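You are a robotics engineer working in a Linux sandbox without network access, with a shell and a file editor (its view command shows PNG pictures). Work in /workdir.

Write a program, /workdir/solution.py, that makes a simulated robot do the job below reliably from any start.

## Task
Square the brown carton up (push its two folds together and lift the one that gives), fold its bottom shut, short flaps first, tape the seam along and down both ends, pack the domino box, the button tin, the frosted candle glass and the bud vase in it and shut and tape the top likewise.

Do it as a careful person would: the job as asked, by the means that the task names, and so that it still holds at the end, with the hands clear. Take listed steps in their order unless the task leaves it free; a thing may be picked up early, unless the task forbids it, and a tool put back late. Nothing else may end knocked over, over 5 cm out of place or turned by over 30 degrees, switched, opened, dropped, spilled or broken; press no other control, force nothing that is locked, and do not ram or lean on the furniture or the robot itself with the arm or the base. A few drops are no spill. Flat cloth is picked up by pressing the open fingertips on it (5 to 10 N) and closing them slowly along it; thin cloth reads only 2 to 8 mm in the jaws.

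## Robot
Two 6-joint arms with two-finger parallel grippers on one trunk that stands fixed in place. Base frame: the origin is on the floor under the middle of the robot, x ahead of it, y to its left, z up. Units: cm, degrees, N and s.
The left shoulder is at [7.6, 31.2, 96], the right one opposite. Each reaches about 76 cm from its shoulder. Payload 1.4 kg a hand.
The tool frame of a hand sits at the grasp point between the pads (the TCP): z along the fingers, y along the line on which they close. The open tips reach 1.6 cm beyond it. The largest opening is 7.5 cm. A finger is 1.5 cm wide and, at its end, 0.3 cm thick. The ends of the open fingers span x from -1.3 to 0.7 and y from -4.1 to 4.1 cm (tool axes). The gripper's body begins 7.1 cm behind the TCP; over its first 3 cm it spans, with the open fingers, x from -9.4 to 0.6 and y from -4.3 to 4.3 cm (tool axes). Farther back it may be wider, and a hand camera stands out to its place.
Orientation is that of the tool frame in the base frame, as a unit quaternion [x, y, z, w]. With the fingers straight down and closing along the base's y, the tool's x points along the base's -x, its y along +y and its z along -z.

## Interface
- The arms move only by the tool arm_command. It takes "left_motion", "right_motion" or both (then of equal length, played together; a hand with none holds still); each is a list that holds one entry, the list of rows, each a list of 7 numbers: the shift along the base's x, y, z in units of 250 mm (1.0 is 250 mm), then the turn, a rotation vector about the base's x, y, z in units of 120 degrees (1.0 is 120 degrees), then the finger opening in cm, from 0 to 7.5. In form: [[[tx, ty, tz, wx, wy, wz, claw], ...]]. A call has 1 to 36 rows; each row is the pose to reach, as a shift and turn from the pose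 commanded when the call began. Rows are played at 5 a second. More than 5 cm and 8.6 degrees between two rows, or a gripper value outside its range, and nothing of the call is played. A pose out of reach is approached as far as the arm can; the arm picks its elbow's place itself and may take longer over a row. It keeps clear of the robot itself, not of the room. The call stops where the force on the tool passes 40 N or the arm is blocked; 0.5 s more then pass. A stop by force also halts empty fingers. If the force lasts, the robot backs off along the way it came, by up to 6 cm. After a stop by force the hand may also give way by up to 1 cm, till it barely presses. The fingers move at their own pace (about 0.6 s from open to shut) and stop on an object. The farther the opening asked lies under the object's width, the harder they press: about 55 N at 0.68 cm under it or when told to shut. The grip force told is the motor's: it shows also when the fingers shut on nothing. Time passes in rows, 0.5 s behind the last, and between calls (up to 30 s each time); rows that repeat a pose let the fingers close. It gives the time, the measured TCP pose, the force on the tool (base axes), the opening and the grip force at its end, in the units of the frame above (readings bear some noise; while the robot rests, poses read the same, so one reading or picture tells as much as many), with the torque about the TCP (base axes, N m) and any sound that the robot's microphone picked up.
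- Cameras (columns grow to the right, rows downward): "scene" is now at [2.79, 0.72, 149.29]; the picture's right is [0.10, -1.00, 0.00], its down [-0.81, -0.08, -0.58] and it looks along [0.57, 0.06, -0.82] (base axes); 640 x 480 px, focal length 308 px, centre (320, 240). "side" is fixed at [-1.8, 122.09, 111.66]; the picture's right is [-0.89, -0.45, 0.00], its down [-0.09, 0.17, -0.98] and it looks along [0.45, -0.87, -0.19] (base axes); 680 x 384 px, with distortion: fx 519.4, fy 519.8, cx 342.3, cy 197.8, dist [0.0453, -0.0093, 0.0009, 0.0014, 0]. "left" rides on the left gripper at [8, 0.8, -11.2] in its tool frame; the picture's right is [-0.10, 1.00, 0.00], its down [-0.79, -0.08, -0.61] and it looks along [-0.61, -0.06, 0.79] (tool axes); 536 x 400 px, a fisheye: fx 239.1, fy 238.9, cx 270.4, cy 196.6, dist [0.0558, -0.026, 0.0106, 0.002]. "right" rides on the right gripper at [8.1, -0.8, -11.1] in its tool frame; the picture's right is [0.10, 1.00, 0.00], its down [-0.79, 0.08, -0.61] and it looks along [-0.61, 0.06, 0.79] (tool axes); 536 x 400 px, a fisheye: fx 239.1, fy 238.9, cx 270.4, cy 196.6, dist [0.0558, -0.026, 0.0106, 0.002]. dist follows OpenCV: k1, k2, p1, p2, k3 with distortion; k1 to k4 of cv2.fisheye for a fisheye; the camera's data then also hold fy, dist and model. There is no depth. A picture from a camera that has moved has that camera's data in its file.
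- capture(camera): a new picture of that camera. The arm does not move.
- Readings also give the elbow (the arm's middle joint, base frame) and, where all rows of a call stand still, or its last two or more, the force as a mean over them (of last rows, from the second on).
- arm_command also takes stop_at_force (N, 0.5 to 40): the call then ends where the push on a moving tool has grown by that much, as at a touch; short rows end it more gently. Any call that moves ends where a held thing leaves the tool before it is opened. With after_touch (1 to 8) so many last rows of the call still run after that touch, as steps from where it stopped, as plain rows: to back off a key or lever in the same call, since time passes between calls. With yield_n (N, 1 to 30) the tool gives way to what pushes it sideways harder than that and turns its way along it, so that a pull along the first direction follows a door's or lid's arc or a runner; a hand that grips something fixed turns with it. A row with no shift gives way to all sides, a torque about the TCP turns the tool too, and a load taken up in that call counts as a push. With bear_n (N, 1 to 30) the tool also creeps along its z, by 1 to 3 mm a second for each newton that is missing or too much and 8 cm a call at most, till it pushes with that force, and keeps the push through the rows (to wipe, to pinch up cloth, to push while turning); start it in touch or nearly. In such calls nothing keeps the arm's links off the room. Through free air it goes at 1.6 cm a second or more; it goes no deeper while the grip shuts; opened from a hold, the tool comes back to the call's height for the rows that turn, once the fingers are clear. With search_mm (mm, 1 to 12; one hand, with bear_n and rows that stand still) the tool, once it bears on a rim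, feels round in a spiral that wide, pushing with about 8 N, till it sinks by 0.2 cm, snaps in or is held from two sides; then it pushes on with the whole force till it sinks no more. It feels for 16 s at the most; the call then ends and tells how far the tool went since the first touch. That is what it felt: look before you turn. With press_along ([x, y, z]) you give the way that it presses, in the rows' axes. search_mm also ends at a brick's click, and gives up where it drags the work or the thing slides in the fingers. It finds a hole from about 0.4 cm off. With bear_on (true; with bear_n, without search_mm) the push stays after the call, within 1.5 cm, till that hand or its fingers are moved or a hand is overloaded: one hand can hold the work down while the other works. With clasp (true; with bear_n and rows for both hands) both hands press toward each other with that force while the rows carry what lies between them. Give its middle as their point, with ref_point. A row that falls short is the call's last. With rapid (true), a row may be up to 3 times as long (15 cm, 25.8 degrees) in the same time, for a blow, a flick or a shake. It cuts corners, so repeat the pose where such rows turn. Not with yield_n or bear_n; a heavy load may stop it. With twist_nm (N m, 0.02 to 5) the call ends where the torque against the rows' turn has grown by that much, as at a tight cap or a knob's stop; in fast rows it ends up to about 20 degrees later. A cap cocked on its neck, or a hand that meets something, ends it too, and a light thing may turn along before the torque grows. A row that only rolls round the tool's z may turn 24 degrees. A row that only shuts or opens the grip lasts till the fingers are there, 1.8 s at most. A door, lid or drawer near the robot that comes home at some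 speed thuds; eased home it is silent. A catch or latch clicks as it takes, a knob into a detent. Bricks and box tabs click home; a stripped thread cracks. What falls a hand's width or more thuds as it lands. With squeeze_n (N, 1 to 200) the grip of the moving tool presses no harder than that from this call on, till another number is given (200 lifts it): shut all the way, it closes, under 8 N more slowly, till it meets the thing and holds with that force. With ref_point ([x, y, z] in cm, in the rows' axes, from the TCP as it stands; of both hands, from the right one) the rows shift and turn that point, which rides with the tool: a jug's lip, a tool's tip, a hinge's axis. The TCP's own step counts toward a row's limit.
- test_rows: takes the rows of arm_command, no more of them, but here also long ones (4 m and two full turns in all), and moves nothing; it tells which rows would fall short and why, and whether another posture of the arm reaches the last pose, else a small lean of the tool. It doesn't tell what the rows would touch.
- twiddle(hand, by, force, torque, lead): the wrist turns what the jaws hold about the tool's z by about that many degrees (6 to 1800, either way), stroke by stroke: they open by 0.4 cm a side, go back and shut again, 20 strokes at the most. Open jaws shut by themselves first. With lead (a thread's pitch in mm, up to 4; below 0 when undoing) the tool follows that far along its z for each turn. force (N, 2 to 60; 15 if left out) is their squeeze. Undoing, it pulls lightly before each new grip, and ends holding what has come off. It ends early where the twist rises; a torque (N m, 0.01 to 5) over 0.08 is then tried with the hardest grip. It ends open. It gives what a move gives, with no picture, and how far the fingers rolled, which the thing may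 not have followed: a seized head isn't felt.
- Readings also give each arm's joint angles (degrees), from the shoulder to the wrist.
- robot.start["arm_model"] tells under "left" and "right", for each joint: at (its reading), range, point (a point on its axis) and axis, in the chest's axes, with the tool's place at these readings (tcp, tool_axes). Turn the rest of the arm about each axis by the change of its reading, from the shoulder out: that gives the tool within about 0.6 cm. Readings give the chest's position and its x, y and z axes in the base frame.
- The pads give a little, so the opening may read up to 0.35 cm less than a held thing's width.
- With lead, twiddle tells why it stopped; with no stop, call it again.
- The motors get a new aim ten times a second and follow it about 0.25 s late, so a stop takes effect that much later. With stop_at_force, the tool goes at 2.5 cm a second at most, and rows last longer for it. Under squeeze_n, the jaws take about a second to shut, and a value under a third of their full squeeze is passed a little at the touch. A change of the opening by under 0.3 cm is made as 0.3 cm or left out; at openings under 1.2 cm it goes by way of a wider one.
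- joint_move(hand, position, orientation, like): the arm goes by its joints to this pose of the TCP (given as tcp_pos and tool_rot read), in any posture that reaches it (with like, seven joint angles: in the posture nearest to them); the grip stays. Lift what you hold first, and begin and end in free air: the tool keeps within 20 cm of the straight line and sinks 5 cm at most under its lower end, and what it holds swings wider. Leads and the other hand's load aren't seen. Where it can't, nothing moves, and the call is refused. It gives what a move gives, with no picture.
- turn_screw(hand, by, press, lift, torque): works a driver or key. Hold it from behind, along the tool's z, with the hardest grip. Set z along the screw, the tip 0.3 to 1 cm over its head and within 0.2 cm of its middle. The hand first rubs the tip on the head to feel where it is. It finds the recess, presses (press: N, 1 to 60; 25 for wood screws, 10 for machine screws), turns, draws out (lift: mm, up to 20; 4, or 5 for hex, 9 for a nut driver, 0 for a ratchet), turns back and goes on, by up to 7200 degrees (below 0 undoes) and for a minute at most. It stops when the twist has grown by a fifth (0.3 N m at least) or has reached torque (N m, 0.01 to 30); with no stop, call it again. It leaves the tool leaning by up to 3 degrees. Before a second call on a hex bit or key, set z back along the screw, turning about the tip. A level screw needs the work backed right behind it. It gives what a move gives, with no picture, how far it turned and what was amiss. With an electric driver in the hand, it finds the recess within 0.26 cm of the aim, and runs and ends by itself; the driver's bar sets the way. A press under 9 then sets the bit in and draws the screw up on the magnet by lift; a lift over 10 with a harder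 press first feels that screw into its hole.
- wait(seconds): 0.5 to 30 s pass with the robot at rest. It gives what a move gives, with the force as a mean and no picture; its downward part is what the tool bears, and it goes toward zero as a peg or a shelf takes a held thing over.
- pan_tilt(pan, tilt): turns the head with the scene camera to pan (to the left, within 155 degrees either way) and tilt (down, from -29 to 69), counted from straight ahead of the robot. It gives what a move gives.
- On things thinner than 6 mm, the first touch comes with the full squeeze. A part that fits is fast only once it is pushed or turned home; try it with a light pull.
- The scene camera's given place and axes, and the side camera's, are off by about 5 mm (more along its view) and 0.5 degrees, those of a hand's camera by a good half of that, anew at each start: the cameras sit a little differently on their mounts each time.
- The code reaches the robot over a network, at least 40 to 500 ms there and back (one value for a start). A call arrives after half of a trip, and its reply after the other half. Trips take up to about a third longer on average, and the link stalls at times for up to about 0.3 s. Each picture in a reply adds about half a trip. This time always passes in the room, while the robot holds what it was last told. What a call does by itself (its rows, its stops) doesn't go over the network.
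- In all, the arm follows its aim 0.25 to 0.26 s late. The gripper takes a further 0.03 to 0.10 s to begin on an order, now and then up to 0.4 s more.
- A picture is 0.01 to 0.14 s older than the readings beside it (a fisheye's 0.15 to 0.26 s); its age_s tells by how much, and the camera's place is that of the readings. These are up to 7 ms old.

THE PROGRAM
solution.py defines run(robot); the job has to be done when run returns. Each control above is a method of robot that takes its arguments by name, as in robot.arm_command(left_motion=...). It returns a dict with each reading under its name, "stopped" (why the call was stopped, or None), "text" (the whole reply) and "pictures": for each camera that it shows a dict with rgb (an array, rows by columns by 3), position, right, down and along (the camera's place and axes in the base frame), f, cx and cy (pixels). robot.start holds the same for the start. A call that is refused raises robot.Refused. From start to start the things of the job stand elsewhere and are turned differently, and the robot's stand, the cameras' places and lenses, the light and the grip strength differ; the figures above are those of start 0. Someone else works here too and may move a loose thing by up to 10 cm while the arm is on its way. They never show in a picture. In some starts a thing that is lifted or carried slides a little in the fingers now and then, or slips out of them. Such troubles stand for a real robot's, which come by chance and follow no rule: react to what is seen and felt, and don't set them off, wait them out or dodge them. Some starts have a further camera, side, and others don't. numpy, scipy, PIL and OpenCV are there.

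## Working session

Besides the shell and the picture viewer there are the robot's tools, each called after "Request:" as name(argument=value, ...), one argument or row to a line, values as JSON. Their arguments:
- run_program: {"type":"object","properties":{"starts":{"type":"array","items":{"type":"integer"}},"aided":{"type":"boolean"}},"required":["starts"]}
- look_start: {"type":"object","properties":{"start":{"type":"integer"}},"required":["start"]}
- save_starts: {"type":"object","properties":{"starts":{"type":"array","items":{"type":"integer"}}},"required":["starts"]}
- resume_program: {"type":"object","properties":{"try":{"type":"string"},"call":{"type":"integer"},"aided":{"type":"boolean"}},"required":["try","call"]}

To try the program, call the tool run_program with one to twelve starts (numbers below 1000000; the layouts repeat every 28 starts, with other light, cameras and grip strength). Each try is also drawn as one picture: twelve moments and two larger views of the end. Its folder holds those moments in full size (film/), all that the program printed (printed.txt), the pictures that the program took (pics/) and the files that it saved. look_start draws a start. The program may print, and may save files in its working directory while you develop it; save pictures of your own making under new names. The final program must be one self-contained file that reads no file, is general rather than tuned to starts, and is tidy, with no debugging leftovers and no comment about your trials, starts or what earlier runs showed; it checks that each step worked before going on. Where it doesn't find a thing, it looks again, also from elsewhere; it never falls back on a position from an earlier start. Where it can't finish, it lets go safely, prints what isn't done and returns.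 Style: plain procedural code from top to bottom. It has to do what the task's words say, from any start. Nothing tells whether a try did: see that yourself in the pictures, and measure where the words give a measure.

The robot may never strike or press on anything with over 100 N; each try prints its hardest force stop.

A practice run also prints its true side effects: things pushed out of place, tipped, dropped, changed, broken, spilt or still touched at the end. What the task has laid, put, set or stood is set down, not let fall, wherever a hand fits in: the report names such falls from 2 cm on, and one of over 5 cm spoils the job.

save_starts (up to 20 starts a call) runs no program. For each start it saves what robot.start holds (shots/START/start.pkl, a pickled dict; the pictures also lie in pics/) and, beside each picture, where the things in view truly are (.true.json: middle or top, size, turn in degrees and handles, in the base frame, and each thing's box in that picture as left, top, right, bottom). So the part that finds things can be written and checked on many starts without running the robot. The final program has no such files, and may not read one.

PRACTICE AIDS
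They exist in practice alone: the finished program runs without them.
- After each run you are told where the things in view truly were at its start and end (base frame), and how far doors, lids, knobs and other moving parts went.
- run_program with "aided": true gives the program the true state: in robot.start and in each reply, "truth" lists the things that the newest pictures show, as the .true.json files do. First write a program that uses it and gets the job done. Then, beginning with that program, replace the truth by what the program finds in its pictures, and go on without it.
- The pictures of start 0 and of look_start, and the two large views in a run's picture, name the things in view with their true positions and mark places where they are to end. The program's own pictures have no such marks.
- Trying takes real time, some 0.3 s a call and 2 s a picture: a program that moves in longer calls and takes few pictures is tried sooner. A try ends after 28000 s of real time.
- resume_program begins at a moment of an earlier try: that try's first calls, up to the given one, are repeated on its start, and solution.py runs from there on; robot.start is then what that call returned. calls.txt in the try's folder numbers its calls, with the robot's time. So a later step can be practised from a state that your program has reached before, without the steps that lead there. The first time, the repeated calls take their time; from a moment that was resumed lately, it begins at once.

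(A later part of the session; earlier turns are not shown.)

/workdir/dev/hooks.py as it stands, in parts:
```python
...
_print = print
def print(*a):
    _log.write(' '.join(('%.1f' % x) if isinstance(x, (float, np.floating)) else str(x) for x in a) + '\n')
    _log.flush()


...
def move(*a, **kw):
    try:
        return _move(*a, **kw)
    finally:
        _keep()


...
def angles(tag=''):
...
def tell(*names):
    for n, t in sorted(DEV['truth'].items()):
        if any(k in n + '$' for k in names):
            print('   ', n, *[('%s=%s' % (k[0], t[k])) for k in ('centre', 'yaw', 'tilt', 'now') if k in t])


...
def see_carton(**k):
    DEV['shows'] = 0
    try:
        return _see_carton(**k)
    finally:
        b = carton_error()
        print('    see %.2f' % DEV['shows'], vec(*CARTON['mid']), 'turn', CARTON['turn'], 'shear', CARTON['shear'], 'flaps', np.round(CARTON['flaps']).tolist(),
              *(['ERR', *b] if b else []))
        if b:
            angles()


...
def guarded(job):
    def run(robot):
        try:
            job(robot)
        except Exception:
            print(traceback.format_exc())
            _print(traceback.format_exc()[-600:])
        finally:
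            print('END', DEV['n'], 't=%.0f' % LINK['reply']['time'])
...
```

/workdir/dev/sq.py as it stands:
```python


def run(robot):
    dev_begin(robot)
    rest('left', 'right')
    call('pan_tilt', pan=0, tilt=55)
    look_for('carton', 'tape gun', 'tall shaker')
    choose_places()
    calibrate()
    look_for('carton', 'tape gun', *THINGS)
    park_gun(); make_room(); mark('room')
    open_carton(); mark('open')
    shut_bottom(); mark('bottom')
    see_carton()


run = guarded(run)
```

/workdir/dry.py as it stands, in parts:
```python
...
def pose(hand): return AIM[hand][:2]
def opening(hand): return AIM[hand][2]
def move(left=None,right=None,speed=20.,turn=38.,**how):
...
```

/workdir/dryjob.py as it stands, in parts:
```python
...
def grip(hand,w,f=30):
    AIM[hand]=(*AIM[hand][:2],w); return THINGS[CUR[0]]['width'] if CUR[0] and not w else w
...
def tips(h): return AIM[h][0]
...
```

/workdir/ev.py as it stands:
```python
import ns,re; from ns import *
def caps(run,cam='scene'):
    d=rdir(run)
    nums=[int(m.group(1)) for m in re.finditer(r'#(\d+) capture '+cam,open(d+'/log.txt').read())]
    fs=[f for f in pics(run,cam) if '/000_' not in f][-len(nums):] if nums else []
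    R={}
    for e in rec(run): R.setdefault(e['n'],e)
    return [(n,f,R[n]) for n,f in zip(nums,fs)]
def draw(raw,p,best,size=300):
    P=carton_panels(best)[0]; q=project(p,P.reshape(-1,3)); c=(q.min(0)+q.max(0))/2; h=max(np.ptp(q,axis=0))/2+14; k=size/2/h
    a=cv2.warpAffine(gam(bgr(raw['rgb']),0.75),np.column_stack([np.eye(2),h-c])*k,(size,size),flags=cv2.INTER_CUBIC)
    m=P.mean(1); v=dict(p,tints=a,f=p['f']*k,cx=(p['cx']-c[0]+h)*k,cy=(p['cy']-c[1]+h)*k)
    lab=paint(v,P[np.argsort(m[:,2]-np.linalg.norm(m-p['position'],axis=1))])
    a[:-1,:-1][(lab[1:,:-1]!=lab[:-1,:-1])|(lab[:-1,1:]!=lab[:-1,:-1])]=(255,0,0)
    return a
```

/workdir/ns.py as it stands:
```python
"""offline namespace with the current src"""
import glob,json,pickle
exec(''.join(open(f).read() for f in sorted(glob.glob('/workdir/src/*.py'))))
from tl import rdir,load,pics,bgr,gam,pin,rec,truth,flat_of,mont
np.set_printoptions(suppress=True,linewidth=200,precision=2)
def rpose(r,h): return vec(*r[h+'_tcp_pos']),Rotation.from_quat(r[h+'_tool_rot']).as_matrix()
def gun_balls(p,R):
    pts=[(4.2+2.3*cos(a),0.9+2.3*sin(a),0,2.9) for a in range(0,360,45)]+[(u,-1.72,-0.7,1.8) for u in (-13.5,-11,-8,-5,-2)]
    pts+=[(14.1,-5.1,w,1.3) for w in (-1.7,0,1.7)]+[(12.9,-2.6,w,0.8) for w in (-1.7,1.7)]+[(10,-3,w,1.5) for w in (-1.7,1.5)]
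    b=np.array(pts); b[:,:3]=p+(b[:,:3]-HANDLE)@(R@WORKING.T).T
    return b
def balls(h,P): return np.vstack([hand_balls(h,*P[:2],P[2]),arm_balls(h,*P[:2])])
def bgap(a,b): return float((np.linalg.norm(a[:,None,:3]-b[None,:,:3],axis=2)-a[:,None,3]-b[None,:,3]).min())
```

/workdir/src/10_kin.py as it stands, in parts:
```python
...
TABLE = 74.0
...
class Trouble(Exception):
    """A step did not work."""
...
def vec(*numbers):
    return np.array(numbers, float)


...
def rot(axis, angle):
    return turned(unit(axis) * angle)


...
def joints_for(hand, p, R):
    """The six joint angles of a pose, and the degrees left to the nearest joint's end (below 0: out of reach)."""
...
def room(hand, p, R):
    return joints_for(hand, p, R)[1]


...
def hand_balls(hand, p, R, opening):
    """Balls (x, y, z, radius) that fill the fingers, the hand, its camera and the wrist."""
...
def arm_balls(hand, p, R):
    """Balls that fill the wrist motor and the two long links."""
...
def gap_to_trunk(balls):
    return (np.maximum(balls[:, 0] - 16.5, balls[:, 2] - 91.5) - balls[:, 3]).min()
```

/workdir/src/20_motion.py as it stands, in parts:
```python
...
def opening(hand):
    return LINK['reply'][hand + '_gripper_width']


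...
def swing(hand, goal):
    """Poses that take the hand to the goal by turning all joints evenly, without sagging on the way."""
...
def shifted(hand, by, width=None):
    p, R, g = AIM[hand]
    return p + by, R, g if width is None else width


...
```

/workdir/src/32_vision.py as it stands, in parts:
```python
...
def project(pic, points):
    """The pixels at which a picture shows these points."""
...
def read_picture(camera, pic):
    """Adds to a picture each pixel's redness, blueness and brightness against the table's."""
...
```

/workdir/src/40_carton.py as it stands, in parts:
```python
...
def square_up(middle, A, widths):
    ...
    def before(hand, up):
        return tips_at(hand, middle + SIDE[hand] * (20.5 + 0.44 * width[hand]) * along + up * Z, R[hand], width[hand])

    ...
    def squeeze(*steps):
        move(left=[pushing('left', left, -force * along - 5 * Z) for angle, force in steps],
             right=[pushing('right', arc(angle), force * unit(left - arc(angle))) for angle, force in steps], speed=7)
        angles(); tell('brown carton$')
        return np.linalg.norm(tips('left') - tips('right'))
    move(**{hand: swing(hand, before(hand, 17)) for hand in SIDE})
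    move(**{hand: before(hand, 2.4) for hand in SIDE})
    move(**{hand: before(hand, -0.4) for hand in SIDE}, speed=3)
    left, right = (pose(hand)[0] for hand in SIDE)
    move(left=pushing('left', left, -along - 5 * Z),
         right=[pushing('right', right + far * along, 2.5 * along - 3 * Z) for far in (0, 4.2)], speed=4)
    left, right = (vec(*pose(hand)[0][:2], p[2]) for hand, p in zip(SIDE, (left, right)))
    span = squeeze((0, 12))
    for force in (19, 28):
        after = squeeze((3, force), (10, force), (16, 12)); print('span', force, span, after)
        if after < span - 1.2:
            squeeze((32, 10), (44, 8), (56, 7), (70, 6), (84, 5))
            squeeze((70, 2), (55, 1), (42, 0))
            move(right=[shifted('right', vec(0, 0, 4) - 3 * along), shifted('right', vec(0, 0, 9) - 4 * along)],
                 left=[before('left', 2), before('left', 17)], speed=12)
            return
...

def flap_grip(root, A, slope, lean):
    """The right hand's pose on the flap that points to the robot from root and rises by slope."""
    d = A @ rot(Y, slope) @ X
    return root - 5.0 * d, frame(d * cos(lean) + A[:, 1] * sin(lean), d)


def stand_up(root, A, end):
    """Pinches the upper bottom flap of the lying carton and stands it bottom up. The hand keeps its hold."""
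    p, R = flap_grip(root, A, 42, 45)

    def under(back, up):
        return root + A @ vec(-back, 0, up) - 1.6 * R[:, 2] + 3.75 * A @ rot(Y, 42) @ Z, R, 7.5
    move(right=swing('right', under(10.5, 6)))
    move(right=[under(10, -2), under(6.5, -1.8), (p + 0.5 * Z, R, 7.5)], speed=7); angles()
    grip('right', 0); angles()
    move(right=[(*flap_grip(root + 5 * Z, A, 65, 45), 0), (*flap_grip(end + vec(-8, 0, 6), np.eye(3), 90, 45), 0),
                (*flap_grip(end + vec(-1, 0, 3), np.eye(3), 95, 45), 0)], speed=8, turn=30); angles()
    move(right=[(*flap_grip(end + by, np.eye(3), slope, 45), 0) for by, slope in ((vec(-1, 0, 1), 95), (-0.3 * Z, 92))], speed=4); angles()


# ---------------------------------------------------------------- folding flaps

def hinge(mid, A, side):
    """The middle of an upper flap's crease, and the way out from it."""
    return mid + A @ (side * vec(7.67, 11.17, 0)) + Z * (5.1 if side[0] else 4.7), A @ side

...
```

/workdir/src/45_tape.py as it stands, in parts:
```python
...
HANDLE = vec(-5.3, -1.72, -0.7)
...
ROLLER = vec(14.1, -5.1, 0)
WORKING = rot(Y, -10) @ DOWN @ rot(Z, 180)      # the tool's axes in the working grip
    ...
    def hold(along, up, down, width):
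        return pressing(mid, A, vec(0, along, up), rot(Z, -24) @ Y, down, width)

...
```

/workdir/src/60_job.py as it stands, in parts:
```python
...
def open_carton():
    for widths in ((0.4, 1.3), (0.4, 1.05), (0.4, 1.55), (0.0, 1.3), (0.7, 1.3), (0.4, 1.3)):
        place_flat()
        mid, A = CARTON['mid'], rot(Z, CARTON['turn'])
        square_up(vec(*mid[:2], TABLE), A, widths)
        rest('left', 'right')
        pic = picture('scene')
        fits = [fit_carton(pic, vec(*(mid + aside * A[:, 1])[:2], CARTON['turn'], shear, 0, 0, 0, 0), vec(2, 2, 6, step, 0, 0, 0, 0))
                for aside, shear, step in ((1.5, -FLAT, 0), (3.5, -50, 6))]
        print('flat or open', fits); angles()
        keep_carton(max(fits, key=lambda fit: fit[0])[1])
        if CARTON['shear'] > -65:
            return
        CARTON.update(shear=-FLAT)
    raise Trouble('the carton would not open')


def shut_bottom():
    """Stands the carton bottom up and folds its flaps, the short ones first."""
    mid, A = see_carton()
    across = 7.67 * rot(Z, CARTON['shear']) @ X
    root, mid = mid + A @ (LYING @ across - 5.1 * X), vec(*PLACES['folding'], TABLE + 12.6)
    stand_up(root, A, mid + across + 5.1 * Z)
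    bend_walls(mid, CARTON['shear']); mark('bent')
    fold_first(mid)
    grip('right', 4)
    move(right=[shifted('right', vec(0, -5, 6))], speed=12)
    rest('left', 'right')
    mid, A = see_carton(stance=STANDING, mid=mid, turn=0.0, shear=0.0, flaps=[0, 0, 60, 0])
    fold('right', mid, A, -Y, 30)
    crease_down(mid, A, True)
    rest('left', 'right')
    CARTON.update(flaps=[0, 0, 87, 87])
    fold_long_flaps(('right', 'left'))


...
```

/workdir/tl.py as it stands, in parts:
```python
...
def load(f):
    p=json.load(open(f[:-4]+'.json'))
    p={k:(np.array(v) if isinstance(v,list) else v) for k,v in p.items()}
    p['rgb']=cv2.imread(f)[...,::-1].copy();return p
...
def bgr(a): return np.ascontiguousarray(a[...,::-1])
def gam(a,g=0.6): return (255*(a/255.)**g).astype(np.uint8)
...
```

```bash
cd /workdir && ./lg 098_start30 'MARK room' 150 'flat or' | tail -22;  for s in 30 58 5 3; do echo == $s; grep -A3 -B3 '^span' runs/098_start$s/log.txt | grep -E '^span|wall' | awk '{if ($1=="span") printf "F%s %.1f | ", $2, $3-$4; else printf "w%s ", $2}'; echo; grep 'calibrate\|see 0' runs/098_start$s/log.txt | head -3 | cut -c1-130; done
```

```text
 wall 2.0 bot - 0 - 0 [47.6 -10.6 74.7] -88.1
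#29 L [47.3 10.7 92.2] e[-0.2 -0.1 -0.1] F[0 0 1] g0.37 | R [48.5 -32.4 92.2] e[-0.2 0 -0.1] F[0 0 1] g1.46 
#30 L [46.8 10.6 77.6] e[-0.7 -0.2 -0.1] F[1 0 0] g0.37 | R [48.6 -32.2 77.3] e[-0.3 0.1 -0.4] F[0 -1 1] g1.46 
#31 L [47.6 10.4 75.8] e[0.1 -0.4 0.8] F[0 -1 -2] g0.37 | R [49.2 -32.4 75.7] e[0.3 0 0.7] F[0 1 -2] g1.46 
#32 L [47.5 10.3 75.6] e[0.6 -0.5 1.5] F[0 -1 -5] g0.34 | R [49.6 -28.9 75.7] e[0.8 -1.6 0.8] F[-1 4 -4] g1.19 
#33 L [47.5 9.9 75.9] e[0.7 4.3 -0.4] F[0 -11 -5] g0.24 | R [49.5 -28.5 75.8] e[1.2 -5.4 -1.5] F[-1 12 0] g1.33 
 wall 2.1 bot 0 - 0 0 [47.6 -9.2 74.7] -87.3
 brown carton c=[47.3, -1.7, 74.2] y=-87.0 t=0
#34 L [47.4 10 75.8] e[0.6 4.3 -0.5] F[0 -11 -5] g0.27 | R [49.3 -28.2 79.3] e[1 -5.5 -1.7] F[0 11 0] g1.33 
 wall 12.9 bot 0 - 0 0 [47.5 -9 76.3] -87.6
 brown carton c=[47.2, -1.7, 74.4] y=-88.0 t=1
span 19 37.1 37.0
#35 L [47.4 10 75.8] e[0.6 4.3 -0.5] F[0 -11 -4] g0.24 | R [49.7 -28.1 79.5] e[1.3 -5.4 -1.6] F[-1 11 0] g1.33 
 wall 16.0 bot 0 - 0 0 [47.6 -9 76.5] -87.2
 brown carton c=[47.3, -1.8, 74.2] y=-87.0 t=0
span 28 37.1 36.9
#36 L [47.6 10.5 75.7] e[0.9 -0.7 1.7] F[0 0 -5] g0.34 | R [49.8 -29.2 75.8] e[0.3 -0.3 0.1] F[0 1 -1] g1.39 
 wall 2.6 bot 0 - 0 0 [47.7 -9.3 74.7] -86.9
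 brown carton c=[47.3, -1.8, 74.2] y=-87.0 t=0
#37 L [47.4 10.7 92.1] e[-0.1 -0.1 -0.2] F[0 1 1] g0.37 | R [48.7 -32.5 92.1] e[-0.1 -0.1 -0.2] F[0 0 1] g1.39 
#38 L [29.7 42 106.1] e[-0.3 0 0.1] F[1 0 -1] g7.51 | R [30.2 -42.1 106.2] e[0.2 -0.1 0.2] F[0 0 -1] g7.45 
flat or open [(np.float64(0.9765038323379849), array([48.3, -9.2, 3 , -88.7, 0 , 0 , 0 , 0])), (np.float64(0.955856427836178), array([47.9, -9.1, 2.6,
== 30
w12.9 F19 0.1 | w16.0 F28 0.2 | w2.6 w13.7 F19 0.1 | w14.4 F28 0.1 | w2.3 w14.9 F19 0.2 | w15.1 F28 0.2 | w2.4 w15.0 F19 0.2 | w16.2 F28 0.2 | w2.7 w16.0 F19 0.2 | w16.2 F28 0.3 | w2.6 w15.1 F19 0.2 | w15.7 F28 0.2 | w2.6 
calibrate left [ 1.3 -1. ] 6.1
calibrate right [ 1.4 -1. ] 7.6
    see 0.95 [45.8 -6.8 74.3] turn -4.6 shear -88.7 flaps [0.0, 0.0, 0.0, 0.0] ERR [ 0.5 -0.  -0.3] 0.0 max 0.6
== 58
w13.4 F19 0.1 | w14.8 F28 0.2 | w2.6 w13.9 F19 0.1 | w14.4 F28 0.2 | w2.3 w15.2 F19 0.2 | w15.9 F28 0.2 | w3.2 w14.7 F19 0.2 | w15.7 F28 0.2 | w2.3 w15.3 F19 0.2 | w15.9 F28 0.2 | w3.1 w15.0 F19 0.2 | w16.5 F28 0.2 | w2.6 
calibrate left [-0.1 -0.4] 6.8
calibrate right [-0.2 -0.2] 7.9
    see 0.95 [45.1 -6.6 74.3] turn -4.4 shear -88.7 flaps [0.0, 0.0, 0.0, 0.0] ERR [-0.2  0.2 -0.3] 0.2 max 0.5
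== 5
w13.6 F19 0.0 | w16.3 F28 0.1 | w2.6 w15.3 F19 0.1 | w16.6 F28 0.2 | w3.0 w12.2 F19 -0.1 | w12.4 F28 0.0 | w2.0 w16.4 F19 0.2 | w17.8 F28 0.3 | w3.2 w16.7 F19 0.2 | w17.0 F28 0.2 | w3.3 w15.9 F19 0.2 | w17.3 F28 0.2 | w3.7 
calibrate left [ 0.1 -0.4] 6.5
calibrate right [ 0.2 -0.7] 7.6
    see 0.99 [42.8 -6.7 74.3] turn 25.3 shear -88.7 flaps [0.0, 0.0, 0.0, 0.0]
== 3
w12.7 F19 0.1 | w16.6 F28 0.3 | w2.0 w15.0 F19 0.3 | w16.1 F28 0.3 | w2.0 w16.0 F19 0.2 | w16.8 F28 0.3 | w3.1 w16.2 F19 0.3 | w16.0 F28 0.3 | w2.7 w16.8 F19 0.2 | w17.4 F28 0.3 | w2.6 w15.9 F19 0.3 | w16.4 F28 0.3 | w2.1 
calibrate left [ 0.2 -0.1] 7.0
calibrate right [-0.1  0.2] 7.5
    see 0.98 [34.4 -1.8 74.3] turn 0.2 shear -88.7 flaps [0.0, 0.0, 0.0, 0.0] ERR [-0.1  0.1 -0.3] 0.1 max 0.4
```

```bash
cd /workdir && python - <<'E'
s=open('src/40_carton.py').read()
i,j=s.index("    span = squeeze((0, 12))"),s.index("def flap_grip(")
s=s[:i]+'''    squeeze((0, 12), (3, 22), (10, 22), (16, 16), (24, 13))
    squeeze((32, 11), (44, 9), (56, 7), (70, 6), (84, 5))
    squeeze((70, 2), (55, 1), (42, 0))
    move(right=[shifted('right', 4 * Z - 3 * along), shifted('right', 9 * Z - 4 * along)],
         left=[before('left', 2), before('left', 17)], speed=12)


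'''+s[j:]
s=s.replace("""        angles(); tell('brown carton$')
        return np.linalg.norm(tips('left') - tips('right'))
""","""        angles()
""")
open('src/40_carton.py','w').write(s)
s=open('src/60_job.py').read()
s=s.replace("print('flat or open', fits)","print('flat or open', *[(round(float(a), 2), b[:4]) for a, b in fits])")
open('src/60_job.py','w').write(s)
s=open('dev/hooks.py').read()
s=s.replace("_print(traceback.format_exc()[-600:])","_print(traceback.format_exc().split('\\n')[-2][-150:])")
open('dev/hooks.py','w').write(s)
E
python build.py dev/sq.py
```

```text
(no output)
```

Request:
run_program(
  starts=[30,58,86],
  aided=true,
)

```text
start 30: the program ran to its end; ended at 234 s after 117 calls; force stops 0; side effects: none; picture: runs/099_start30/film.png
truly, at the start (base frame, cm): brown carton middle [45.9, 0.6, 74.2], turned -94.0 degrees; domino box middle [76.9, 38.0, 75.7], turned -177.0 degrees; brown carton inside top [41.4, 0.9, 81.8], turned -94.0 degrees; button tin middle [66.2, 24.9, 75.7], turned 152.0 degrees; frosted candle glass middle [71.4, -9.8, 77.2], turned 155.0 degrees; bud vase middle [73.3, -26.9, 77.6], turned -66.0 degrees; brown carton back bottom flap middle [35.9, -13.7, 75.1], turned to 0.0 degrees (shut 90.0, open 0.0); brown carton front bottom flap middle [37.0, 1.2, 74.2], turned to 0.0 degrees (shut 90.0, open 0.0); brown carton left bottom flap middle [37.6, 4.7, 74.8], turned to 0.0 degrees (shut 90.0, open 0.0); short shaker middle [42.5, 40.0, 76.7], turned -101.0 degrees; brown carton back wall middle [44.7, -14.4, 75.1], turned to 178.0 degrees (shut 90.0, open 0.0); brown carton left wall middle [46.1, 4.1, 74.8], turned to 2.0 degrees (shut 90.0, open 0.0); tall shaker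 middle [46.5, 26.0, 78.7], turned -81.0 degrees; brown carton back top flap middle [53.6, -15.0, 75.1], turned to 0.0 degrees (shut 90.0, open 0.0); brown carton front top flap middle [54.7, -0.1, 74.2], turned to 0.0 degrees (shut 90.0, open 0.0); brown carton left top flap middle [54.6, 3.4, 74.8], turned to 0.0 degrees (shut 90.0, open 0.0)
truly, at the end (base frame, cm): brown carton middle [44.0, -6.9, 86.6], turned -14.0 degrees; domino box middle [76.9, 38.0, 75.7], turned -177.0 degrees; brown carton inside top [45.8, 0.5, 91.1], turned -14.0 degrees; button tin middle [66.2, 24.9, 75.7], turned 152.0 degrees; frosted candle glass middle [71.4, -9.8, 77.2], turned 155.0 degrees; bud vase middle [73.3, -26.9, 77.6], turned -66.0 degrees; short shaker middle [42.5, 40.0, 76.7], turned -101.0 degrees; tall shaker middle [46.5, 26.0, 78.7], turned -81.0 degrees; red tape gun middle [52.6, -49.3, 76.9], turned 47.0 degrees; brown carton front bottom flap middle [44.6, -4.4, 94.5], turned to 43.7 degrees (shut 90.0, open 0.0); brown carton back bottom flap middle [47.1, 5.3, 94.4], turned to 45.6 degrees (shut 90.0, open 0.0); brown carton back wall middle [47.7, 8.0, 86.6], turned to 90.4 degrees (shut 90.0, open 0.0); brown carton left bottom flap middle [38.7, 2.3, 91.5], turned to 86.7 degrees (shut 90.0, open 0.0); brown carton left wall middle [35.0, 3.2, 86.6], turned to 89.6 degrees (shut 90.0, open 0.0)
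truly, parts that move: brown carton back bottom flap turns from 90 (shut) to 0 (open) degrees: 0 at the start, -11.8 to 90.3 on the way, 45.6 at the end; brown carton front bottom flap turns from 90 (shut) to 0 (open) degrees: 0 at the start, -7.4 to 90.3 on the way, 43.7 at the end; brown carton left bottom flap turns from 90 (shut) to 0 (open) degrees: 0 at the start, -2.2 to 163.2 on the way, 86.7 at the end; brown carton back wall turns from 90 (shut) to 0 (open) degrees: 178 at the start, 45 to 178 on the way, 90.4 at the end; brown carton left wall turns from 90 (shut) to 0 (open) degrees: 2 at the start, 2 to 135 on the way, 89.6 at the end; brown carton back top flap turns from 90 (shut) to 0 (open) degrees: 0 at the start, -0.4 to 4.6 on the way, 0.9 at the end; brown carton front top flap turns from 90 (shut) to 0 (open) degrees: 0 at the start, -1.1 to 3.3 on the way, 2 at the end; brown carton left top flap turns from 90 (shut) to 0 (open) degrees: 0 at the start, -1.4 to 0 on the way, -1.3 at the end

start 58: the program ran to its end; ended at 221 s after 96 calls; force stops 0; side effects: none; picture: runs/099_start58/film.png
truly, at the start (base frame, cm): brown carton middle [45.9, 0.6, 74.2], turned -94.0 degrees; domino box middle [76.9, 38.0, 75.7], turned -177.0 degrees; brown carton inside top [41.4, 0.9, 81.8], turned -94.0 degrees; button tin middle [66.2, 24.9, 75.7], turned 152.0 degrees; frosted candle glass middle [71.4, -9.8, 77.2], turned 155.0 degrees; bud vase middle [73.3, -26.9, 77.6], turned -66.0 degrees; short shaker middle [42.5, 40.0, 76.7], turned -101.0 degrees; tall shaker middle [46.5, 26.0, 78.7], turned -81.0 degrees; red tape gun middle [54.9, -40.8, 76.9], turned 6.0 degrees; brown carton right bottom flap middle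 [36.0, -17.3, 74.4], turned to -0.0 degrees (shut 90.0, open 0.0); brown carton back bottom flap middle [35.9, -13.7, 75.1], turned to 0.0 degrees (shut 90.0, open 0.0); brown carton back wall middle [44.7, -14.4, 75.1], turned to 178.0 degrees (shut 90.0, open 0.0)
truly, at the end (base frame, cm): brown carton middle [48.0, 0.4, 74.2], turned -84.0 degrees; domino box middle [76.9, 38.0, 75.7], turned -177.0 degrees; brown carton inside top [43.5, -0.1, 81.8], turned -84.0 degrees; button tin middle [66.2, 24.9, 75.7], turned 152.0 degrees; frosted candle glass middle [71.4, -9.8, 77.2], turned 155.0 degrees; bud vase middle [73.3, -26.9, 77.6], turned -66.0 degrees; brown carton left top flap middle [55.9, 6.0, 78.5], turned to 0.0 degrees (shut 90.0, open 0.0); brown carton back top flap middle [58.1, -11.3, 82.5], turned to 0.0 degrees (shut 90.0, open 0.0); brown carton left wall middle [47.5, 5.1, 78.5], turned to 32.0 degrees (shut 90.0, open 0.0); brown carton back wall middle [49.3, -12.3, 82.5], turned to 148.0 degrees (shut 90.0, open 0.0); brown carton front top flap middle [56.8, 1.3, 74.2], turned to 0.8 degrees (shut 90.0, open 0.0); brown carton left bottom flap middle [39.0, 4.2, 78.5], turned to 0.0 degrees (shut 90.0, open 0.0); brown carton back bottom flap middle [40.5, -13.2, 82.5], turned to -0.6 degrees (shut 90.0, open 0.0); brown carton front bottom flap middle [39.1, -0.6, 74.2], turned to 0.0 degrees (shut 90.0, open 0.0); brown carton right bottom flap middle [41.4, -17.9, 78.2], turned to -0.0 degrees (shut 90.0, open 0.0); tall shaker middle [46.5, 26.0, 78.7], turned -81.0 degrees
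truly, parts that move: brown carton right bottom flap turns from 90 (shut) to 0 (open) degrees: -0 at the start, -0 to -0 on the way, -0 at the end; brown carton back bottom flap turns from 90 (shut) to 0 (open) degrees: 0 at the start, -0.6 to 0 on the way, -0.6 at the end; brown carton back wall turns from 90 (shut) to 0 (open) degrees: 178 at the start, 90.5 to 178 on the way, 148 at the end; brown carton left bottom flap turns from 90 (shut) to 0 (open) degrees: 0 at the start, 0 to 0 on the way, 0 at the end; brown carton left wall turns from 90 (shut) to 0 (open) degrees: 2 at the start, 2 to 89.5 on the way, 32 at the end; brown carton front bottom flap turns from 90 (shut) to 0 (open) degrees: 0 at the start, 0 to 0 on the way, 0 at the end; brown carton back top flap turns from 90 (shut) to 0 (open) degrees: 0 at the start, 0 to 0 on the way, 0 at the end; brown carton left top flap turns from 90 (shut) to 0 (open) degrees: 0 at the start, 0 to 0 on the way, 0 at the end
<run_path>.Trouble: an arm was stopped on its way

start 86: the program ran to its end; ended at 246 s after 117 calls; force stops 0; side effects: none; picture: runs/099_start86/film.png
truly, at the start (base frame, cm): brown carton middle [45.9, 0.6, 74.2], turned -94.0 degrees; domino box middle [76.9, 38.0, 75.7], turned -177.0 degrees; brown carton inside top [41.4, 0.9, 81.8], turned -94.0 degrees; button tin middle [66.2, 24.9, 75.7], turned 152.0 degrees; frosted candle glass middle [71.4, -9.8, 77.2], turned 155.0 degrees; bud vase middle [73.3, -26.9, 77.6], turned -66.0 degrees; tall shaker middle [46.5, 26.0, 78.7], turned -81.0 degrees; brown carton left bottom flap middle [37.6, 4.7, 74.8], turned to 0.0 degrees (shut 90.0, open 0.0); brown carton front bottom flap middle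 [37.0, 1.2, 74.2], turned to 0.0 degrees (shut 90.0, open 0.0); brown carton left wall middle [46.1, 4.1, 74.8], turned to 2.0 degrees (shut 90.0, open 0.0); short shaker middle [42.5, 40.0, 76.7], turned -101.0 degrees; brown carton left top flap middle [54.6, 3.4, 74.8], turned to 0.0 degrees (shut 90.0, open 0.0); red tape gun middle [54.9, -40.8, 76.9], turned 6.0 degrees; brown carton front top flap middle [54.7, -0.1, 74.2], turned to 0.0 degrees (shut 90.0, open 0.0); brown carton right bottom flap middle [36.0, -17.3, 74.4], turned to -0.0 degrees (shut 90.0, open 0.0); brown carton back bottom flap middle [35.9, -13.7, 75.1], turned to 0.0 degrees (shut 90.0, open 0.0)
truly, at the end (base frame, cm): brown carton middle [44.0, -7.4, 86.6], turned -13.0 degrees; domino box middle [76.9, 38.0, 75.7], turned -177.0 degrees; brown carton inside top [45.7, 0.1, 91.1], turned -13.0 degrees; button tin middle [66.2, 24.9, 75.7], turned 152.0 degrees; frosted candle glass middle [71.4, -9.8, 77.2], turned 155.0 degrees; bud vase middle [73.3, -26.9, 77.6], turned -66.0 degrees; short shaker middle [42.5, 40.0, 76.7], turned -101.0 degrees; tall shaker middle [46.5, 26.0, 78.7], turned -81.0 degrees; red tape gun middle [52.4, -48.7, 76.9], turned 47.0 degrees; brown carton front bottom flap middle [44.6, -4.7, 94.4], turned to 46.0 degrees (shut 90.0, open 0.0); brown carton back bottom flap middle [47.2, 4.8, 94.4], turned to 45.8 degrees (shut 90.0, open 0.0); brown carton back wall middle [47.9, 7.5, 86.6], turned to 91.7 degrees (shut 90.0, open 0.0); brown carton left bottom flap middle [38.7, 1.6, 91.4], turned to 88.1 degrees (shut 90.0, open 0.0); brown carton left wall middle [35.0, 2.5, 86.6], turned to 88.3 degrees (shut 90.0, open 0.0)
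truly, parts that move: brown carton left bottom flap turns from 90 (shut) to 0 (open) degrees: 0 at the start, -1.9 to 164 on the way, 88.1 at the end; brown carton front bottom flap turns from 90 (shut) to 0 (open) degrees: 0 at the start, -7.7 to 90.3 on the way, 46 at the end; brown carton left wall turns from 90 (shut) to 0 (open) degrees: 2 at the start, 2 to 135 on the way, 88.3 at the end; brown carton left top flap turns from 90 (shut) to 0 (open) degrees: 0 at the start, -1.4 to 0 on the way, -1.3 at the end; brown carton front top flap turns from 90 (shut) to 0 (open) degrees: 0 at the start, -0.8 to 4.8 on the way, 2.1 at the end; brown carton right bottom flap turns from 90 (shut) to 0 (open) degrees: -0 at the start, -3.1 to 155.5 on the way, 88.1 at the end; brown carton back bottom flap turns from 90 (shut) to 0 (open) degrees: 0 at the start, -12.2 to 90.3 on the way, 45.8 at the end; brown carton back wall turns from 90 (shut) to 0 (open) degrees: 178 at the start, 45 to 178 on the way, 91.7 at the end
```

```bash
cd /workdir && grep -A40 'MARK room' runs/099_start58/log.txt | grep -v '^#' | cut -c1-130 | head -0; grep 'flat or\|see 0\|MARK\|Trouble' runs/099_start58/log.txt | cut -c1-160; ./lg 099_start58 'MARK room' 150 'flat or' | tail -12; echo; grep -B3 Traceback runs/099_start58/log.txt | cut -c1-420 | tail -3; for s in 30 86; do echo == $s; sed -n '/MARK room/,$p' runs/099_start$s/log.txt | grep -v '^#' | sed -E 's/ +/ /g; s/\[ /[/g' | awk '/^ wall/{printf "(%s %s %s %s %s)", $2,$4,$5,$6,$7; next} {print ""; printf "%s", substr($0,1,140)}'; done
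```

```text
MARK room 20 t=33
    see 0.95 [45.2 -6.7 74.3] turn -4.4 shear -88.7 flaps [0.0, 0.0, 0.0, 0.0] ERR [-0.1  0.1 -0.3] 0.2 max 0.4
    see 0.98 [45.4 -8.8 74.3] turn 0.4 shear -88.7 flaps [0.0, 0.0, 0.0, 0.0] ERR [-0.2  0.2 -0.3] -0.4 max 0.5
flat or open (0.15, array([ 49.1,  -7.5,   2.6, -88.7])) (0.97, array([ 45.4,  -6.2,   2.2, -57.5]))
MARK open 38 t=72
    see 0.97 [45.4 -6.2 78.3] turn 2.1 shear -57.5 flaps [0.0, 0.0, 0.0, 0.0] ERR [-0.4  0.2 -0. ] -0.3 max 0.5
MARK bent 51 t=105
    see 0.79 [38.5 -2.1 86.6] turn 11.6 shear -5.2 flaps [5.0, 20.0, 60.0, -12.0] ERR [-3.9  1.2  2.3] -14.6 max 9.8
    see 0.60 [43.4 -2.2 86.6] turn 7.4 shear -5.2 flaps [33.0, 34.0, 87.0, 87.0] ERR [0.4 0.9 2.3] -18.9 max 6.1
    see 0.88 [43.4 -1.7 86.6] turn 9.7 shear -5.2 flaps [34.0, 34.0, 87.0, 87.0] ERR [0.7 1.5 2.3] -16.6 max 6.3
    raise Trouble('an arm was stopped on its way')
<run_path>.Trouble: an arm was stopped on its way
#30 L [44.5 12.4 77.4] e[-0.8 -0.2 -0.3] F[1 1 1] g0.32 | R [45.1 -30.2 77.7] e[-0.4 0.3 0] F[0 -1 0] g1.26 
#31 L [45.3 12.2 75.7] e[0 -0.4 0.8] F[0 -1 -2] g0.32 | R [45.9 -30.4 75.6] e[0.3 0.2 0.7] F[0 1 -2] g1.23 
#32 L [45.2 12.1 75.6] e[0.5 -0.5 1.4] F[0 -1 -5] g0.28 | R [46.4 -27.1 75.7] e[0.9 -1.7 0.7] F[0 4 -4] g1.23 
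#33 L [45.1 11.8 75.8] e[0.6 4.4 -0.7] F[0 -12 -5] g0.21 | R [45.8 -25.6 81.5] e[0.6 -5.2 -1.5] F[0 12 -1] g1.15 
 wall 23.9 bot 0 - 0 0 [45.4 -6.8 77.4] -88.7
#34 L [45.2 11.9 75.7] e[0.5 1.2 0.8] F[0 -4 -5] g0.28 | R [46 -12.6 90.6] e[0 -0.5 0.3] F[0 2 -1] g1.23 
 wall 89.5 bot - - 0 0 [45.5 -0.3 82.1] -71.6
#35 L [45.3 12.3 75.6] e[0.7 -0.6 1.5] F[0 0 -5] g0.28 | R [46.6 -23.4 85.7] e[0.2 -0.2 0] F[0 0 0] g1.23 
 wall 43.7 bot - - 0 0 [45.8 -5.5 79.6] -87.3
#36 L [45.5 12.6 92.3] e[0.2 0 -0.1] F[0 0 0] g0.32 | R [46.2 -27.2 94.5] e[-0.2 0 -0.2] F[0 0 1] g1.26 
#37 L [29.8 41.9 106.1] e[-0.2 -0.1 0.1] F[1 0 -1] g7.49 | R [29.9 -41.8 106.3] e[-0.1 0.2 0.3] F[0 -1 -2] g7.46 
flat or open (0.15, array([49.1, -7.5, 2.6, -88.7])) (0.97, array([45.4, -6.2, 2.2, -57.5]))

#95 t=220 | L [53.5  0.1 91.5] e[ 0.1 -0.4 -0.3] r[-0. -0. -0.] F[-1.  0.  1.] g6.02 | R [29.9 -3.8 98.5] e[0.1 0.2 0. ] r[ 0. -0.  0.] F[-0. -0.  0.] g3.99  
#96 t=221 | L [53.5  0.1 91.8] e[ 2.4  0.3 -0.1] r[ 1. -5.  2.] F[-5. -1.  2.] g6.02 | R [30.2 -4.  98.1] e[-3.5 -0.8 -0.1] r[-0. -0.  1.] F[ 2.  1. -1.] g3.99  ['left hand out of reach, approached as far as the arm can: row 1 (row 1: the arm would meet the other arm; short by 1.9 cm and 2.0 degrees)', 'right hand out of reach, approached as far as the arm can: row 1 (row 1: the arm would meet the other arm; short by
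Traceback (most recent call last):
== 30

MARK room 20 t=34
 see 0.95 [45.9 -6.8 74.3] turn -4.4 shear -88.7 flaps [0.0, 0.0, 0.0, 0.0] ERR [0.6 -0. -0.3] 0.2 max 0.7(2.0 - 0 - -0)
 see 0.98 [48.1 -10.6 74.3] turn 2.1 shear -88.7 flaps [0.0, 0.0, 0.0, 0.0] ERR [0.6 -0.1 -0.3] 0.2 max 0.8(2.0 - 0 - -0)(24.5 0 - 0 -0)(89.6 0 - 0 -0)(43.3 0 - 0 -0)
flat or open (0.11, array([52. , -9.7, 4.3, -88.7])) (0.96, array([47.8, -8.3, 3. , -56.4]))(31.3 - 0 - -0)
MARK open 38 t=73
 see 0.96 [47.9 -8.3 78.2] turn 3.0 shear -57.9 flaps [0.0, 0.0, 0.0, 0.0] ERR [0.3 0. 0. ] -0.7 max 0.5(31.3 - 0 - -0)(34.3 0 -0 0 -0)(2.0 0 -12 0 0)(26.5 0 -2 0 0)(26.5 0 4 0 -2)(31.9 -7 4 -1 -2)(135.0 -4 2 -1 -2)(94.7 -2 1 -1 -2)(83.4 -1 1 -1 -2)
MARK bent 51 t=108(90.0 -1 1 4 -1)(91.3 -1 0 50 -1)(83.3 -1 -1 22 -1)(83.5 -1 1 27 -1)(83.3 -2 1 34 -1)(84.1 -3 1 45 -1)(84.8 -3 0 51 -1)(85.7 -2 -0 59 -1)(87.2 -2 -2 80 -1)(87.4 -2 -2 92 -1)(85.2 -2 -2 47 -1)
 see 0.97 [43.2 -2.1 86.6] turn 0.9 shear -5.2 flaps [2.0, -6.0, 48.0, -1.0] ERR [0.7 0.1 -0. ] 0.4 max 0.8(85.2 -2 - 47 -1)(85.1 -2 -1 46 2)(85.1 -2 -1 46 14)(85.0 -2 -1 46 29)(85.0 -2 -1 46 38)(85.3 -2 -2 46 54)(86.1 -2 -3 46 68)(87.4 -2 -2 46 108)(86.7 -2 -2 46 54)(87.0 -2 -2 163 158)(87.4 -1 -2 96 97)
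 see 0.95 [42.2 -2.4 86.6] turn 5.2 shear -5.2 flaps [-1.0, -4.0, 88.0, 101.0] ERR [0.4 0.2 0. ] 1.2 max 0.9(87.4 -1 - 96 97)(87.4 -2 -1 92 93)(87.4 -2 -1 92 93)(87.4 -1 -1 92 93)
 see 0.87 [45.9 0.4 86.6] turn 74.7 shear -5.2 flaps [-1.0, 1.0, 92.0, 94.0] ERR [0.4 0.2 -0. ] -2.4 max 0.9(87.4 -1 -1 92 -)(87.5 2 3 87 87)(87.9 12 6 86 84)(88.6 22 6 86 83)(88.8 34 5 87 84)(88.5 50 5 88 86)(88.5 70 5 89 88)(88.5 90 5 90 90)(87.9 46 1 88 85)
 see 0.93 [46.1 0.5 86.6] turn 75.4 shear -5.2 flaps [4.0, 48.0, 88.0, 86.0] ERR [0.2 0.2 -0. ] -2.1 max 0.8(87.9 46 1 88 -)(87.8 46 2 88 85)(88.2 45 11 88 85)(88.8 44 21 88 85)(89.2 44 29 87 86)(89.6 44 48 87 87)(89.7 44 68 88 88)(89.7 44 90 90 90)(89.6 44 46 87 87)
MARK bottom 116 t=234
 see 0.92 [46.2 0.8 86.6] turn 75.8 shear -5.2 flaps [48.0, 44.0, 87.0, 87.0] ERR [0.3 0.2 -0. ] -3.4 max 1.2(89.6 44 46 87 -)
END 117 t=234== 86

MARK room 20 t=36
 see 0.93 [45.5 -6.7 74.3] turn -4.4 shear -88.7 flaps [0.0, 0.0, 0.0, 0.0] ERR [0.2 0.1 -0.3] 0.2 max 0.5(2.0 - 0 - -0)
 see 0.96 [46.7 -9.7 74.3] turn 1.7 shear -88.7 flaps [0.0, 0.0, 0.0, 0.0] ERR [0.1 0.1 -0.3] -0.0 max 0.5(2.0 - 0 - -0)(25.7 - - 0 -0)(88.3 - - 0 -0)(43.0 - - 0 -0)
flat or open (0.15, array([50.5, -8.3, 3. , -88.7])) (0.94, array([46.7, -7.2, 2.8, -57.9]))(30.9 - 0 - -0)
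MARK open 38 t=78
 see 0.94 [46.7 -7.2 78.2] turn 2.6 shear -57.9 flaps [0.0, 0.0, 0.0, 0.0] ERR [-0.1 0. 0. ] -0.6 max 0.3(30.9 - 0 - -0)(33.9 0 -0 0 -0)(2.0 0 -12 0 0)(25.7 0 -2 0 0)(25.7 0 4 0 -2)(31.6 -8 4 -1 -2)(135.0 -3 3 -1 -2)(93.6 -2 1 -1 -2)(83.3 -1 1 -1 -2)
MARK bent 51 t=113(90.1 -1 1 4 -1)(91.8 -1 1 49 -1)(83.1 -1 -0 22 -1)(83.1 -1 1 26 -1)(82.9 -2 1 33 -1)(83.5 -3 0 44 -1)(84.7 -3 0 51 -1)(85.7 -2 -0 59 -1)(87.2 -2 -2 79 -1)(87.4 -2 -2 91 -1)(85.2 -2 -2 47 -1)
 see 0.96 [42. -2.3 86.6] turn 0.4 shear -5.2 flaps [3.0, -3.0, 48.0, 0.0] ERR [0.3 0. -0. ] -0.3 max 0.5(85.2 -2 -2 47 -1)(85.6 -2 -2 46 2)(89.0 -2 -2 46 14)(88.7 -2 -2 46 30)(88.7 -2 -2 46 41)(89.0 -2 -2 46 59)(89.0 -2 -2 46 81)(89.0 -2 -1 46 113)(87.3 -2 -1 46 57)(87.4 -2 -1 164 156)(87.5 -2 -1 87 82)
 see 0.94 [42. -3. 86.6] turn 2.4 shear -5.2 flaps [2.0, -4.0, 87.0, 96.0] ERR [0.2 0.1 -0.1] -0.3 max 1.1(87.5 -2 -1 87 82)(87.4 -2 -1 87 82)(87.4 -2 -1 87 82)(87.4 -2 -1 87 82)
 see 0.86 [45.4 0.4 86.6] turn 76.0 shear -5.2 flaps [-1.0, 2.0, 85.0, 82.0] ERR [-0.1 0.1 0. ] -1.1 max 0.4(87.4 -2 -1 87 -)(87.6 2 2 87 82)(88.2 12 5 87 82)(88.3 25 5 87 82)(88.2 34 5 88 83)(87.7 46 5 88 84)(87.6 67 5 89 87)(87.6 90 5 90 90)(87.4 46 1 89 87)
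 see 0.91 [45.6 0.2 86.6] turn 76.2 shear -5.2 flaps [3.0, 47.0, 89.0, 90.0] ERR [-0. 0.2 -0. ] -2.2 max 0.5(87.4 46 1 89 -)(87.5 46 2 89 87)(87.7 46 12 88 87)(87.9 46 20 88 87)(88.1 46 31 88 88)(88.3 46 49 88 88)(88.3 46 66 88 89)(88.3 46 90 90 90)(88.3 46 46 88 88)
MARK bottom 116 t=245
 see 0.91 [46.1 0.2 86.6] turn 76.6 shear -5.2 flaps [48.0, 46.0, 88.0, 92.0] ERR [0.1 0.1 -0. ] -2.8 max 0.7(88.3 46 46 88 -)
END 117 t=245
```

```bash
cd /workdir && ./lg 099_start58 'MARK open' 150 'MARK bent' | head -12;  ./lg 099_start30 'MARK open' 150 'MARK bent' | head -22
```

```text
MARK open 38 t=72
 see 0.97 [45.4 -6.2 78.3] turn 2.1 shear -57.5 flaps [0.0, 0.0, 0.0, 0.0] ERR [-0.4 0.2 0] -0.3 max 0.5
 wall 31.8 bot - 0 - 0 [45.8 -6.5 78.3] -87.7
#40 R [31.3 -14.7 91.4] e[-0.4 -0.4 -0.5] F[8 6 -6] g7.46 
#41 R [37 -13 86.6] e[0.1 0 0.4] F[2 1 -2] g7.46 
 wall 34.4 bot 0 0 0 0 [46.2 -6 79] -86.8
#42 R [36.7 -13.1 86.2] e[-0.2 -0.1 -0.1] F[2 2 -1] g0.00 
 wall 32.0 bot 0 -1 0 0 [48.6 -6 78.3] -84.2
#43 R [45.4 -10.1 99.6] e[-0.2 -0.2 -0.1] F[0 0 0] g0.00 
 wall 32.0 bot 0 -1 0 0 [48.6 -6 78.3] -84.2
#44 R [46.3 -10 96.1] e[0 0 -0.3] F[0 0 1] g0.00 
 wall 32.0 bot 0 -1 0 0 [48.6 -6 78.3] -84.2
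MARK open 38 t=73
 see 0.96 [47.9 -8.3 78.2] turn 3.0 shear -57.9 flaps [0.0, 0.0, 0.0, 0.0] ERR [0.3 0 0] -0.7 max 0.5
 wall 31.3 bot - 0 - 0 [47.6 -8.4 78.3] -86.4
#40 R [34.1 -16.8 91.6] e[-0.3 -0.2 -0.3] F[4 4 -2] g7.45 
#41 R [39.7 -15.2 86.2] e[0.2 0.1 0] F[-2 -2 2] g7.45 
 wall 34.3 bot 0 0 0 0 [48.3 -7.7 79] -84.9
#42 R [40.5 -15.1 87.2] e[1 0.2 1.1] F[-4 -2 1] g0.31 
 wall 2.0 bot 0 -12 0 0 [49.6 -6.5 80] -86.2
#43 R [46.5 -10.4 99.1] e[0 -0.4 -0.6] F[0 0 1] g0.27 
 wall 26.5 bot 0 -2 0 0 [42.2 -3.1 87.2] -62.1
#44 R [47.2 -10.1 98.4] e[0 -0.1 2] F[1 3 -6] g0.31 
 wall 26.5 bot 0 4 0 -2 [43 -2.5 86.9] -61.9
#45 L [39 10 103.8] e[0.1 0 -0.1] F[0 0 0] g7.51 
#46 L [38.8 9.8 97.2] e[-0.1 -0.2 -0.1] F[0 1 1] g7.51 
#47 L [39 9.7 97.3] e[0.1 -0.3 -0.1] F[0 1 1] g0.27 
 wall 31.9 bot -7 4 -1 -2 [42.9 -2.8 86.9] -56.8
#48 L [38 -1.8 97.1] e[-1.9 1.7 -1.8] F[3 -3 1] g0.27 | R [48.4 2.9 98.7] e[2.5 -0.9 1.9] F[-2 3 -4] g0.31 
 wall 135.0 bot -4 2 -1 -2 [43.5 -2.2 86.8] 47.1
#49 L [35.1 3.6 97.2] e[-0.2 0.1 -0.1] F[0 0 0] g0.27 | R [50.5 -2.2 98.6] e[-0.3 1.3 2.1] F[1 -1 -4] g0.27 
 wall 94.7 bot -2 1 -1 -2 [42.7 -1.9 86.9] 6.0
#50 L [35 3.5 97.1] e[-0.3 0 -0.2] F[0 0 0] g5.03 
#51 L [35.5 3.4 105] e[0.2 -0.1 0.2] F[0 0 0] g5.03 
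```

```bash
cd /workdir && cat > t2.py <<'E'
from ns import *
for x in (43.5,46):
  root=vec(x-5.1,-13,82.3)
  for lean in (35,45,55,65):
    o=[]
    for slope in (5,12,20,28,42):
        p,R=flap_grip(root,np.eye(3),slope,lean)
        res=[]
        for q in (p,p-6*R[:,2]):
            b=balls('right',(q,R,7.5)); 
            res.append((room('right',q,R),gap_to_trunk(np.vstack([hand_balls('right',q,R,7.5),arm_balls('right',q,R)[:3]])),(b[:,2]-b[:,3]).min()-74))
        o.append('%d: %3.0f %4.1f %4.1f'%(slope,*np.min(res,0)))
    print(x,lean,' | '.join(o))
print(joints_for('right',*flap_grip(vec(39,-13,82.3),np.eye(3),20,45)))
E
./py t2.py
```

```text
43.5 35 5: -92 -8.1  3.2 | 12: -89 -7.6  4.5 | 20: -72 -4.3  5.7 | 28: -11 -1.4  6.4 | 42:   5  2.2  7.6
43.5 45 5: -163 -6.1  3.1 | 12: -94 -5.7  4.4 | 20: -82 -4.8  5.7 | 28: -13 -1.9  6.4 | 42:   2  2.9  7.7
43.5 55 5: -87 -3.6  3.0 | 12: -80 -3.2  4.2 | 20: -58 -2.4  5.6 | 28: -12 -1.2  6.5 | 42:   4  1.9  7.8
43.5 65 5: -68 -0.6  3.0 | 12: -53 -0.2  4.0 | 20: -33  0.5  5.3 | 28: -12  1.5  6.5 | 42:   9  4.1  7.9
46 35 5: -83 -5.6  3.2 | 12: -75 -5.1  4.5 | 20: -45 -4.1  5.7 | 28:  -7 -1.0  6.4 | 42:   8  4.2  7.6
46 45 5: -84 -3.6  3.1 | 12: -76 -3.2  4.4 | 20: -50 -2.3  5.7 | 28:  -7 -0.9  6.4 | 42:   7  2.9  7.7
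46 55 5: -74 -1.1  3.0 | 12: -62 -0.7  4.2 | 20: -35  0.1  5.6 | 28:  -3  1.3  6.5 | 42:   9  4.4  7.8
46 65 5: -57  1.9  3.0 | 12: -40  2.3  4.0 | 20: -22  3.0  5.3 | 28:  -3  4.0  6.5 | 42:  15  6.6  7.9
(array([  30.24,   51.53,  173.91, -120.86,   73.96,  -79.68]), np.float64(-32.86411784680516))
```

```bash
cd /workdir && python - <<'E'
s=open('src/40_carton.py').read()
i,j=s.index("def stand_up("),s.index("# ---------------------------------------------------------------- folding flaps")
s=s[:i]+'''def stand_up(root, A, end):
    """Pinches the upper bottom flap of the lying carton and stands it bottom up. The hand keeps its hold.

    The wrist cannot come level with the flap, so the hand rises while it shuts and the carton tilts into its grip."""
    B, R = A @ rot(Y, 42), flap_grip(root, A, 42, 45)[1]

    def under(ahead, up, width):
        return root + A @ vec(ahead - 7.5, 0, up) + B @ vec(2.8, 0, width / 2), R, width
    move(right=swing('right', under(-6, 9, 7.5)))
    move(right=[under(-5.5, 0.7, 7.5), under(0.3, 0.3, 7.5), under(0.3, 0.5, 4.4)], speed=7); angles()
    move(right=[under(1.5, 3.5, 3.2), under(2.7, 6.5, 2.2), under(4, 9.5, 0), under(5, 12.5, 0)], speed=8, squeeze_n=200); angles()
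    if opening('right') < 0.12:
        raise Trouble('the flap was missed')
    move(right=[(*flap_grip(vec(*root[:2], TABLE + 22), A, 65, 45), 0), (*flap_grip(end + vec(-5, 0, 5), np.eye(3), 90, 45), 0),
                (*flap_grip(end + vec(-1, 0, 3), np.eye(3), 95, 45), 0)], speed=8, turn=30); angles()
    move(right=[(*flap_grip(end + by, np.eye(3), slope, 45), 0) for by, slope in ((vec(-1, 0, 1), 95), (-0.3 * Z, 92))], speed=4); angles()


'''+s[j:]
open('src/40_carton.py','w').write(s)
s=open('src/60_job.py').read()
s=s.replace("CARTON.update(flaps=[0, 0, 87, 87])","CARTON.update(shear=-2.0, flaps=[0, 0, 87, 87])")
open('src/60_job.py','w').write(s)
E
./py dryjob.py 2 3 2>&1 | tail -5; sed -n '/MARK room/,/MARK open/p' runs/099_start58/log.txt | grep -c '^#'; ls runs/096_start30/pics | head -30; ls *.py | tr '\n' ' '
```

```text
2 (15, 0) the flap was missed 2s drag  se:domi  se:butt  se:fros | 
3 (0, 0) the flap was missed 3s  se:domi  se:bud   se:fros drag | 
18
424_scene.json
424_scene.png
435_scene.json
435_scene.png
442_scene.json
442_scene.png
453_scene.json
453_scene.png
465_scene.json
465_scene.png
469_right.json
469_right.png
473_scene.json
473_scene.png
477_scene.json
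477_scene.png
481_left.json
481_left.png
482_scene.json
482_scene.png
501_left.json
501_left.png
502_scene.json
502_scene.png
509_scene.json
509_scene.png
527_scene.json
527_scene.png
531_right.json
531_right.png
build.py dry.py dryjob.py ev.py lay.py mont.py ns.py q.py solution.py stages.py t.py t1.py t1b.py t1c.py t2.py tl.py vw.py zv.py 
```

```bash
cd /workdir && sed -i 's/^def opening(hand): return AIM\[hand\]\[2\]/def opening(hand): return max(AIM[hand][2],0.3)/' dry.py && cat > t3.py <<'E'
from ev import *
ims=[]
for n,f,e in caps('096'):
    if any(k in f for k in ('477_','482_','502_')):
        raw=load(f); p=read_picture('scene',raw)
        P,R=rpose(e['r'],'right'); roller=P+R@WORKING.T@(ROLLER-HANDLE)
        c=project(p,roller+4*Z)+vec(5,-3); h=42; k=420/2/h
        ims.append(cv2.warpAffine(gam(bgr(raw['rgb']),0.7),np.column_stack([np.eye(2),h-c])*k,(420,420),flags=cv2.INTER_CUBIC))
cv2.imwrite('v/a.png',np.hstack(ims))
E
./py t3.py
```

```text
(no output)
```

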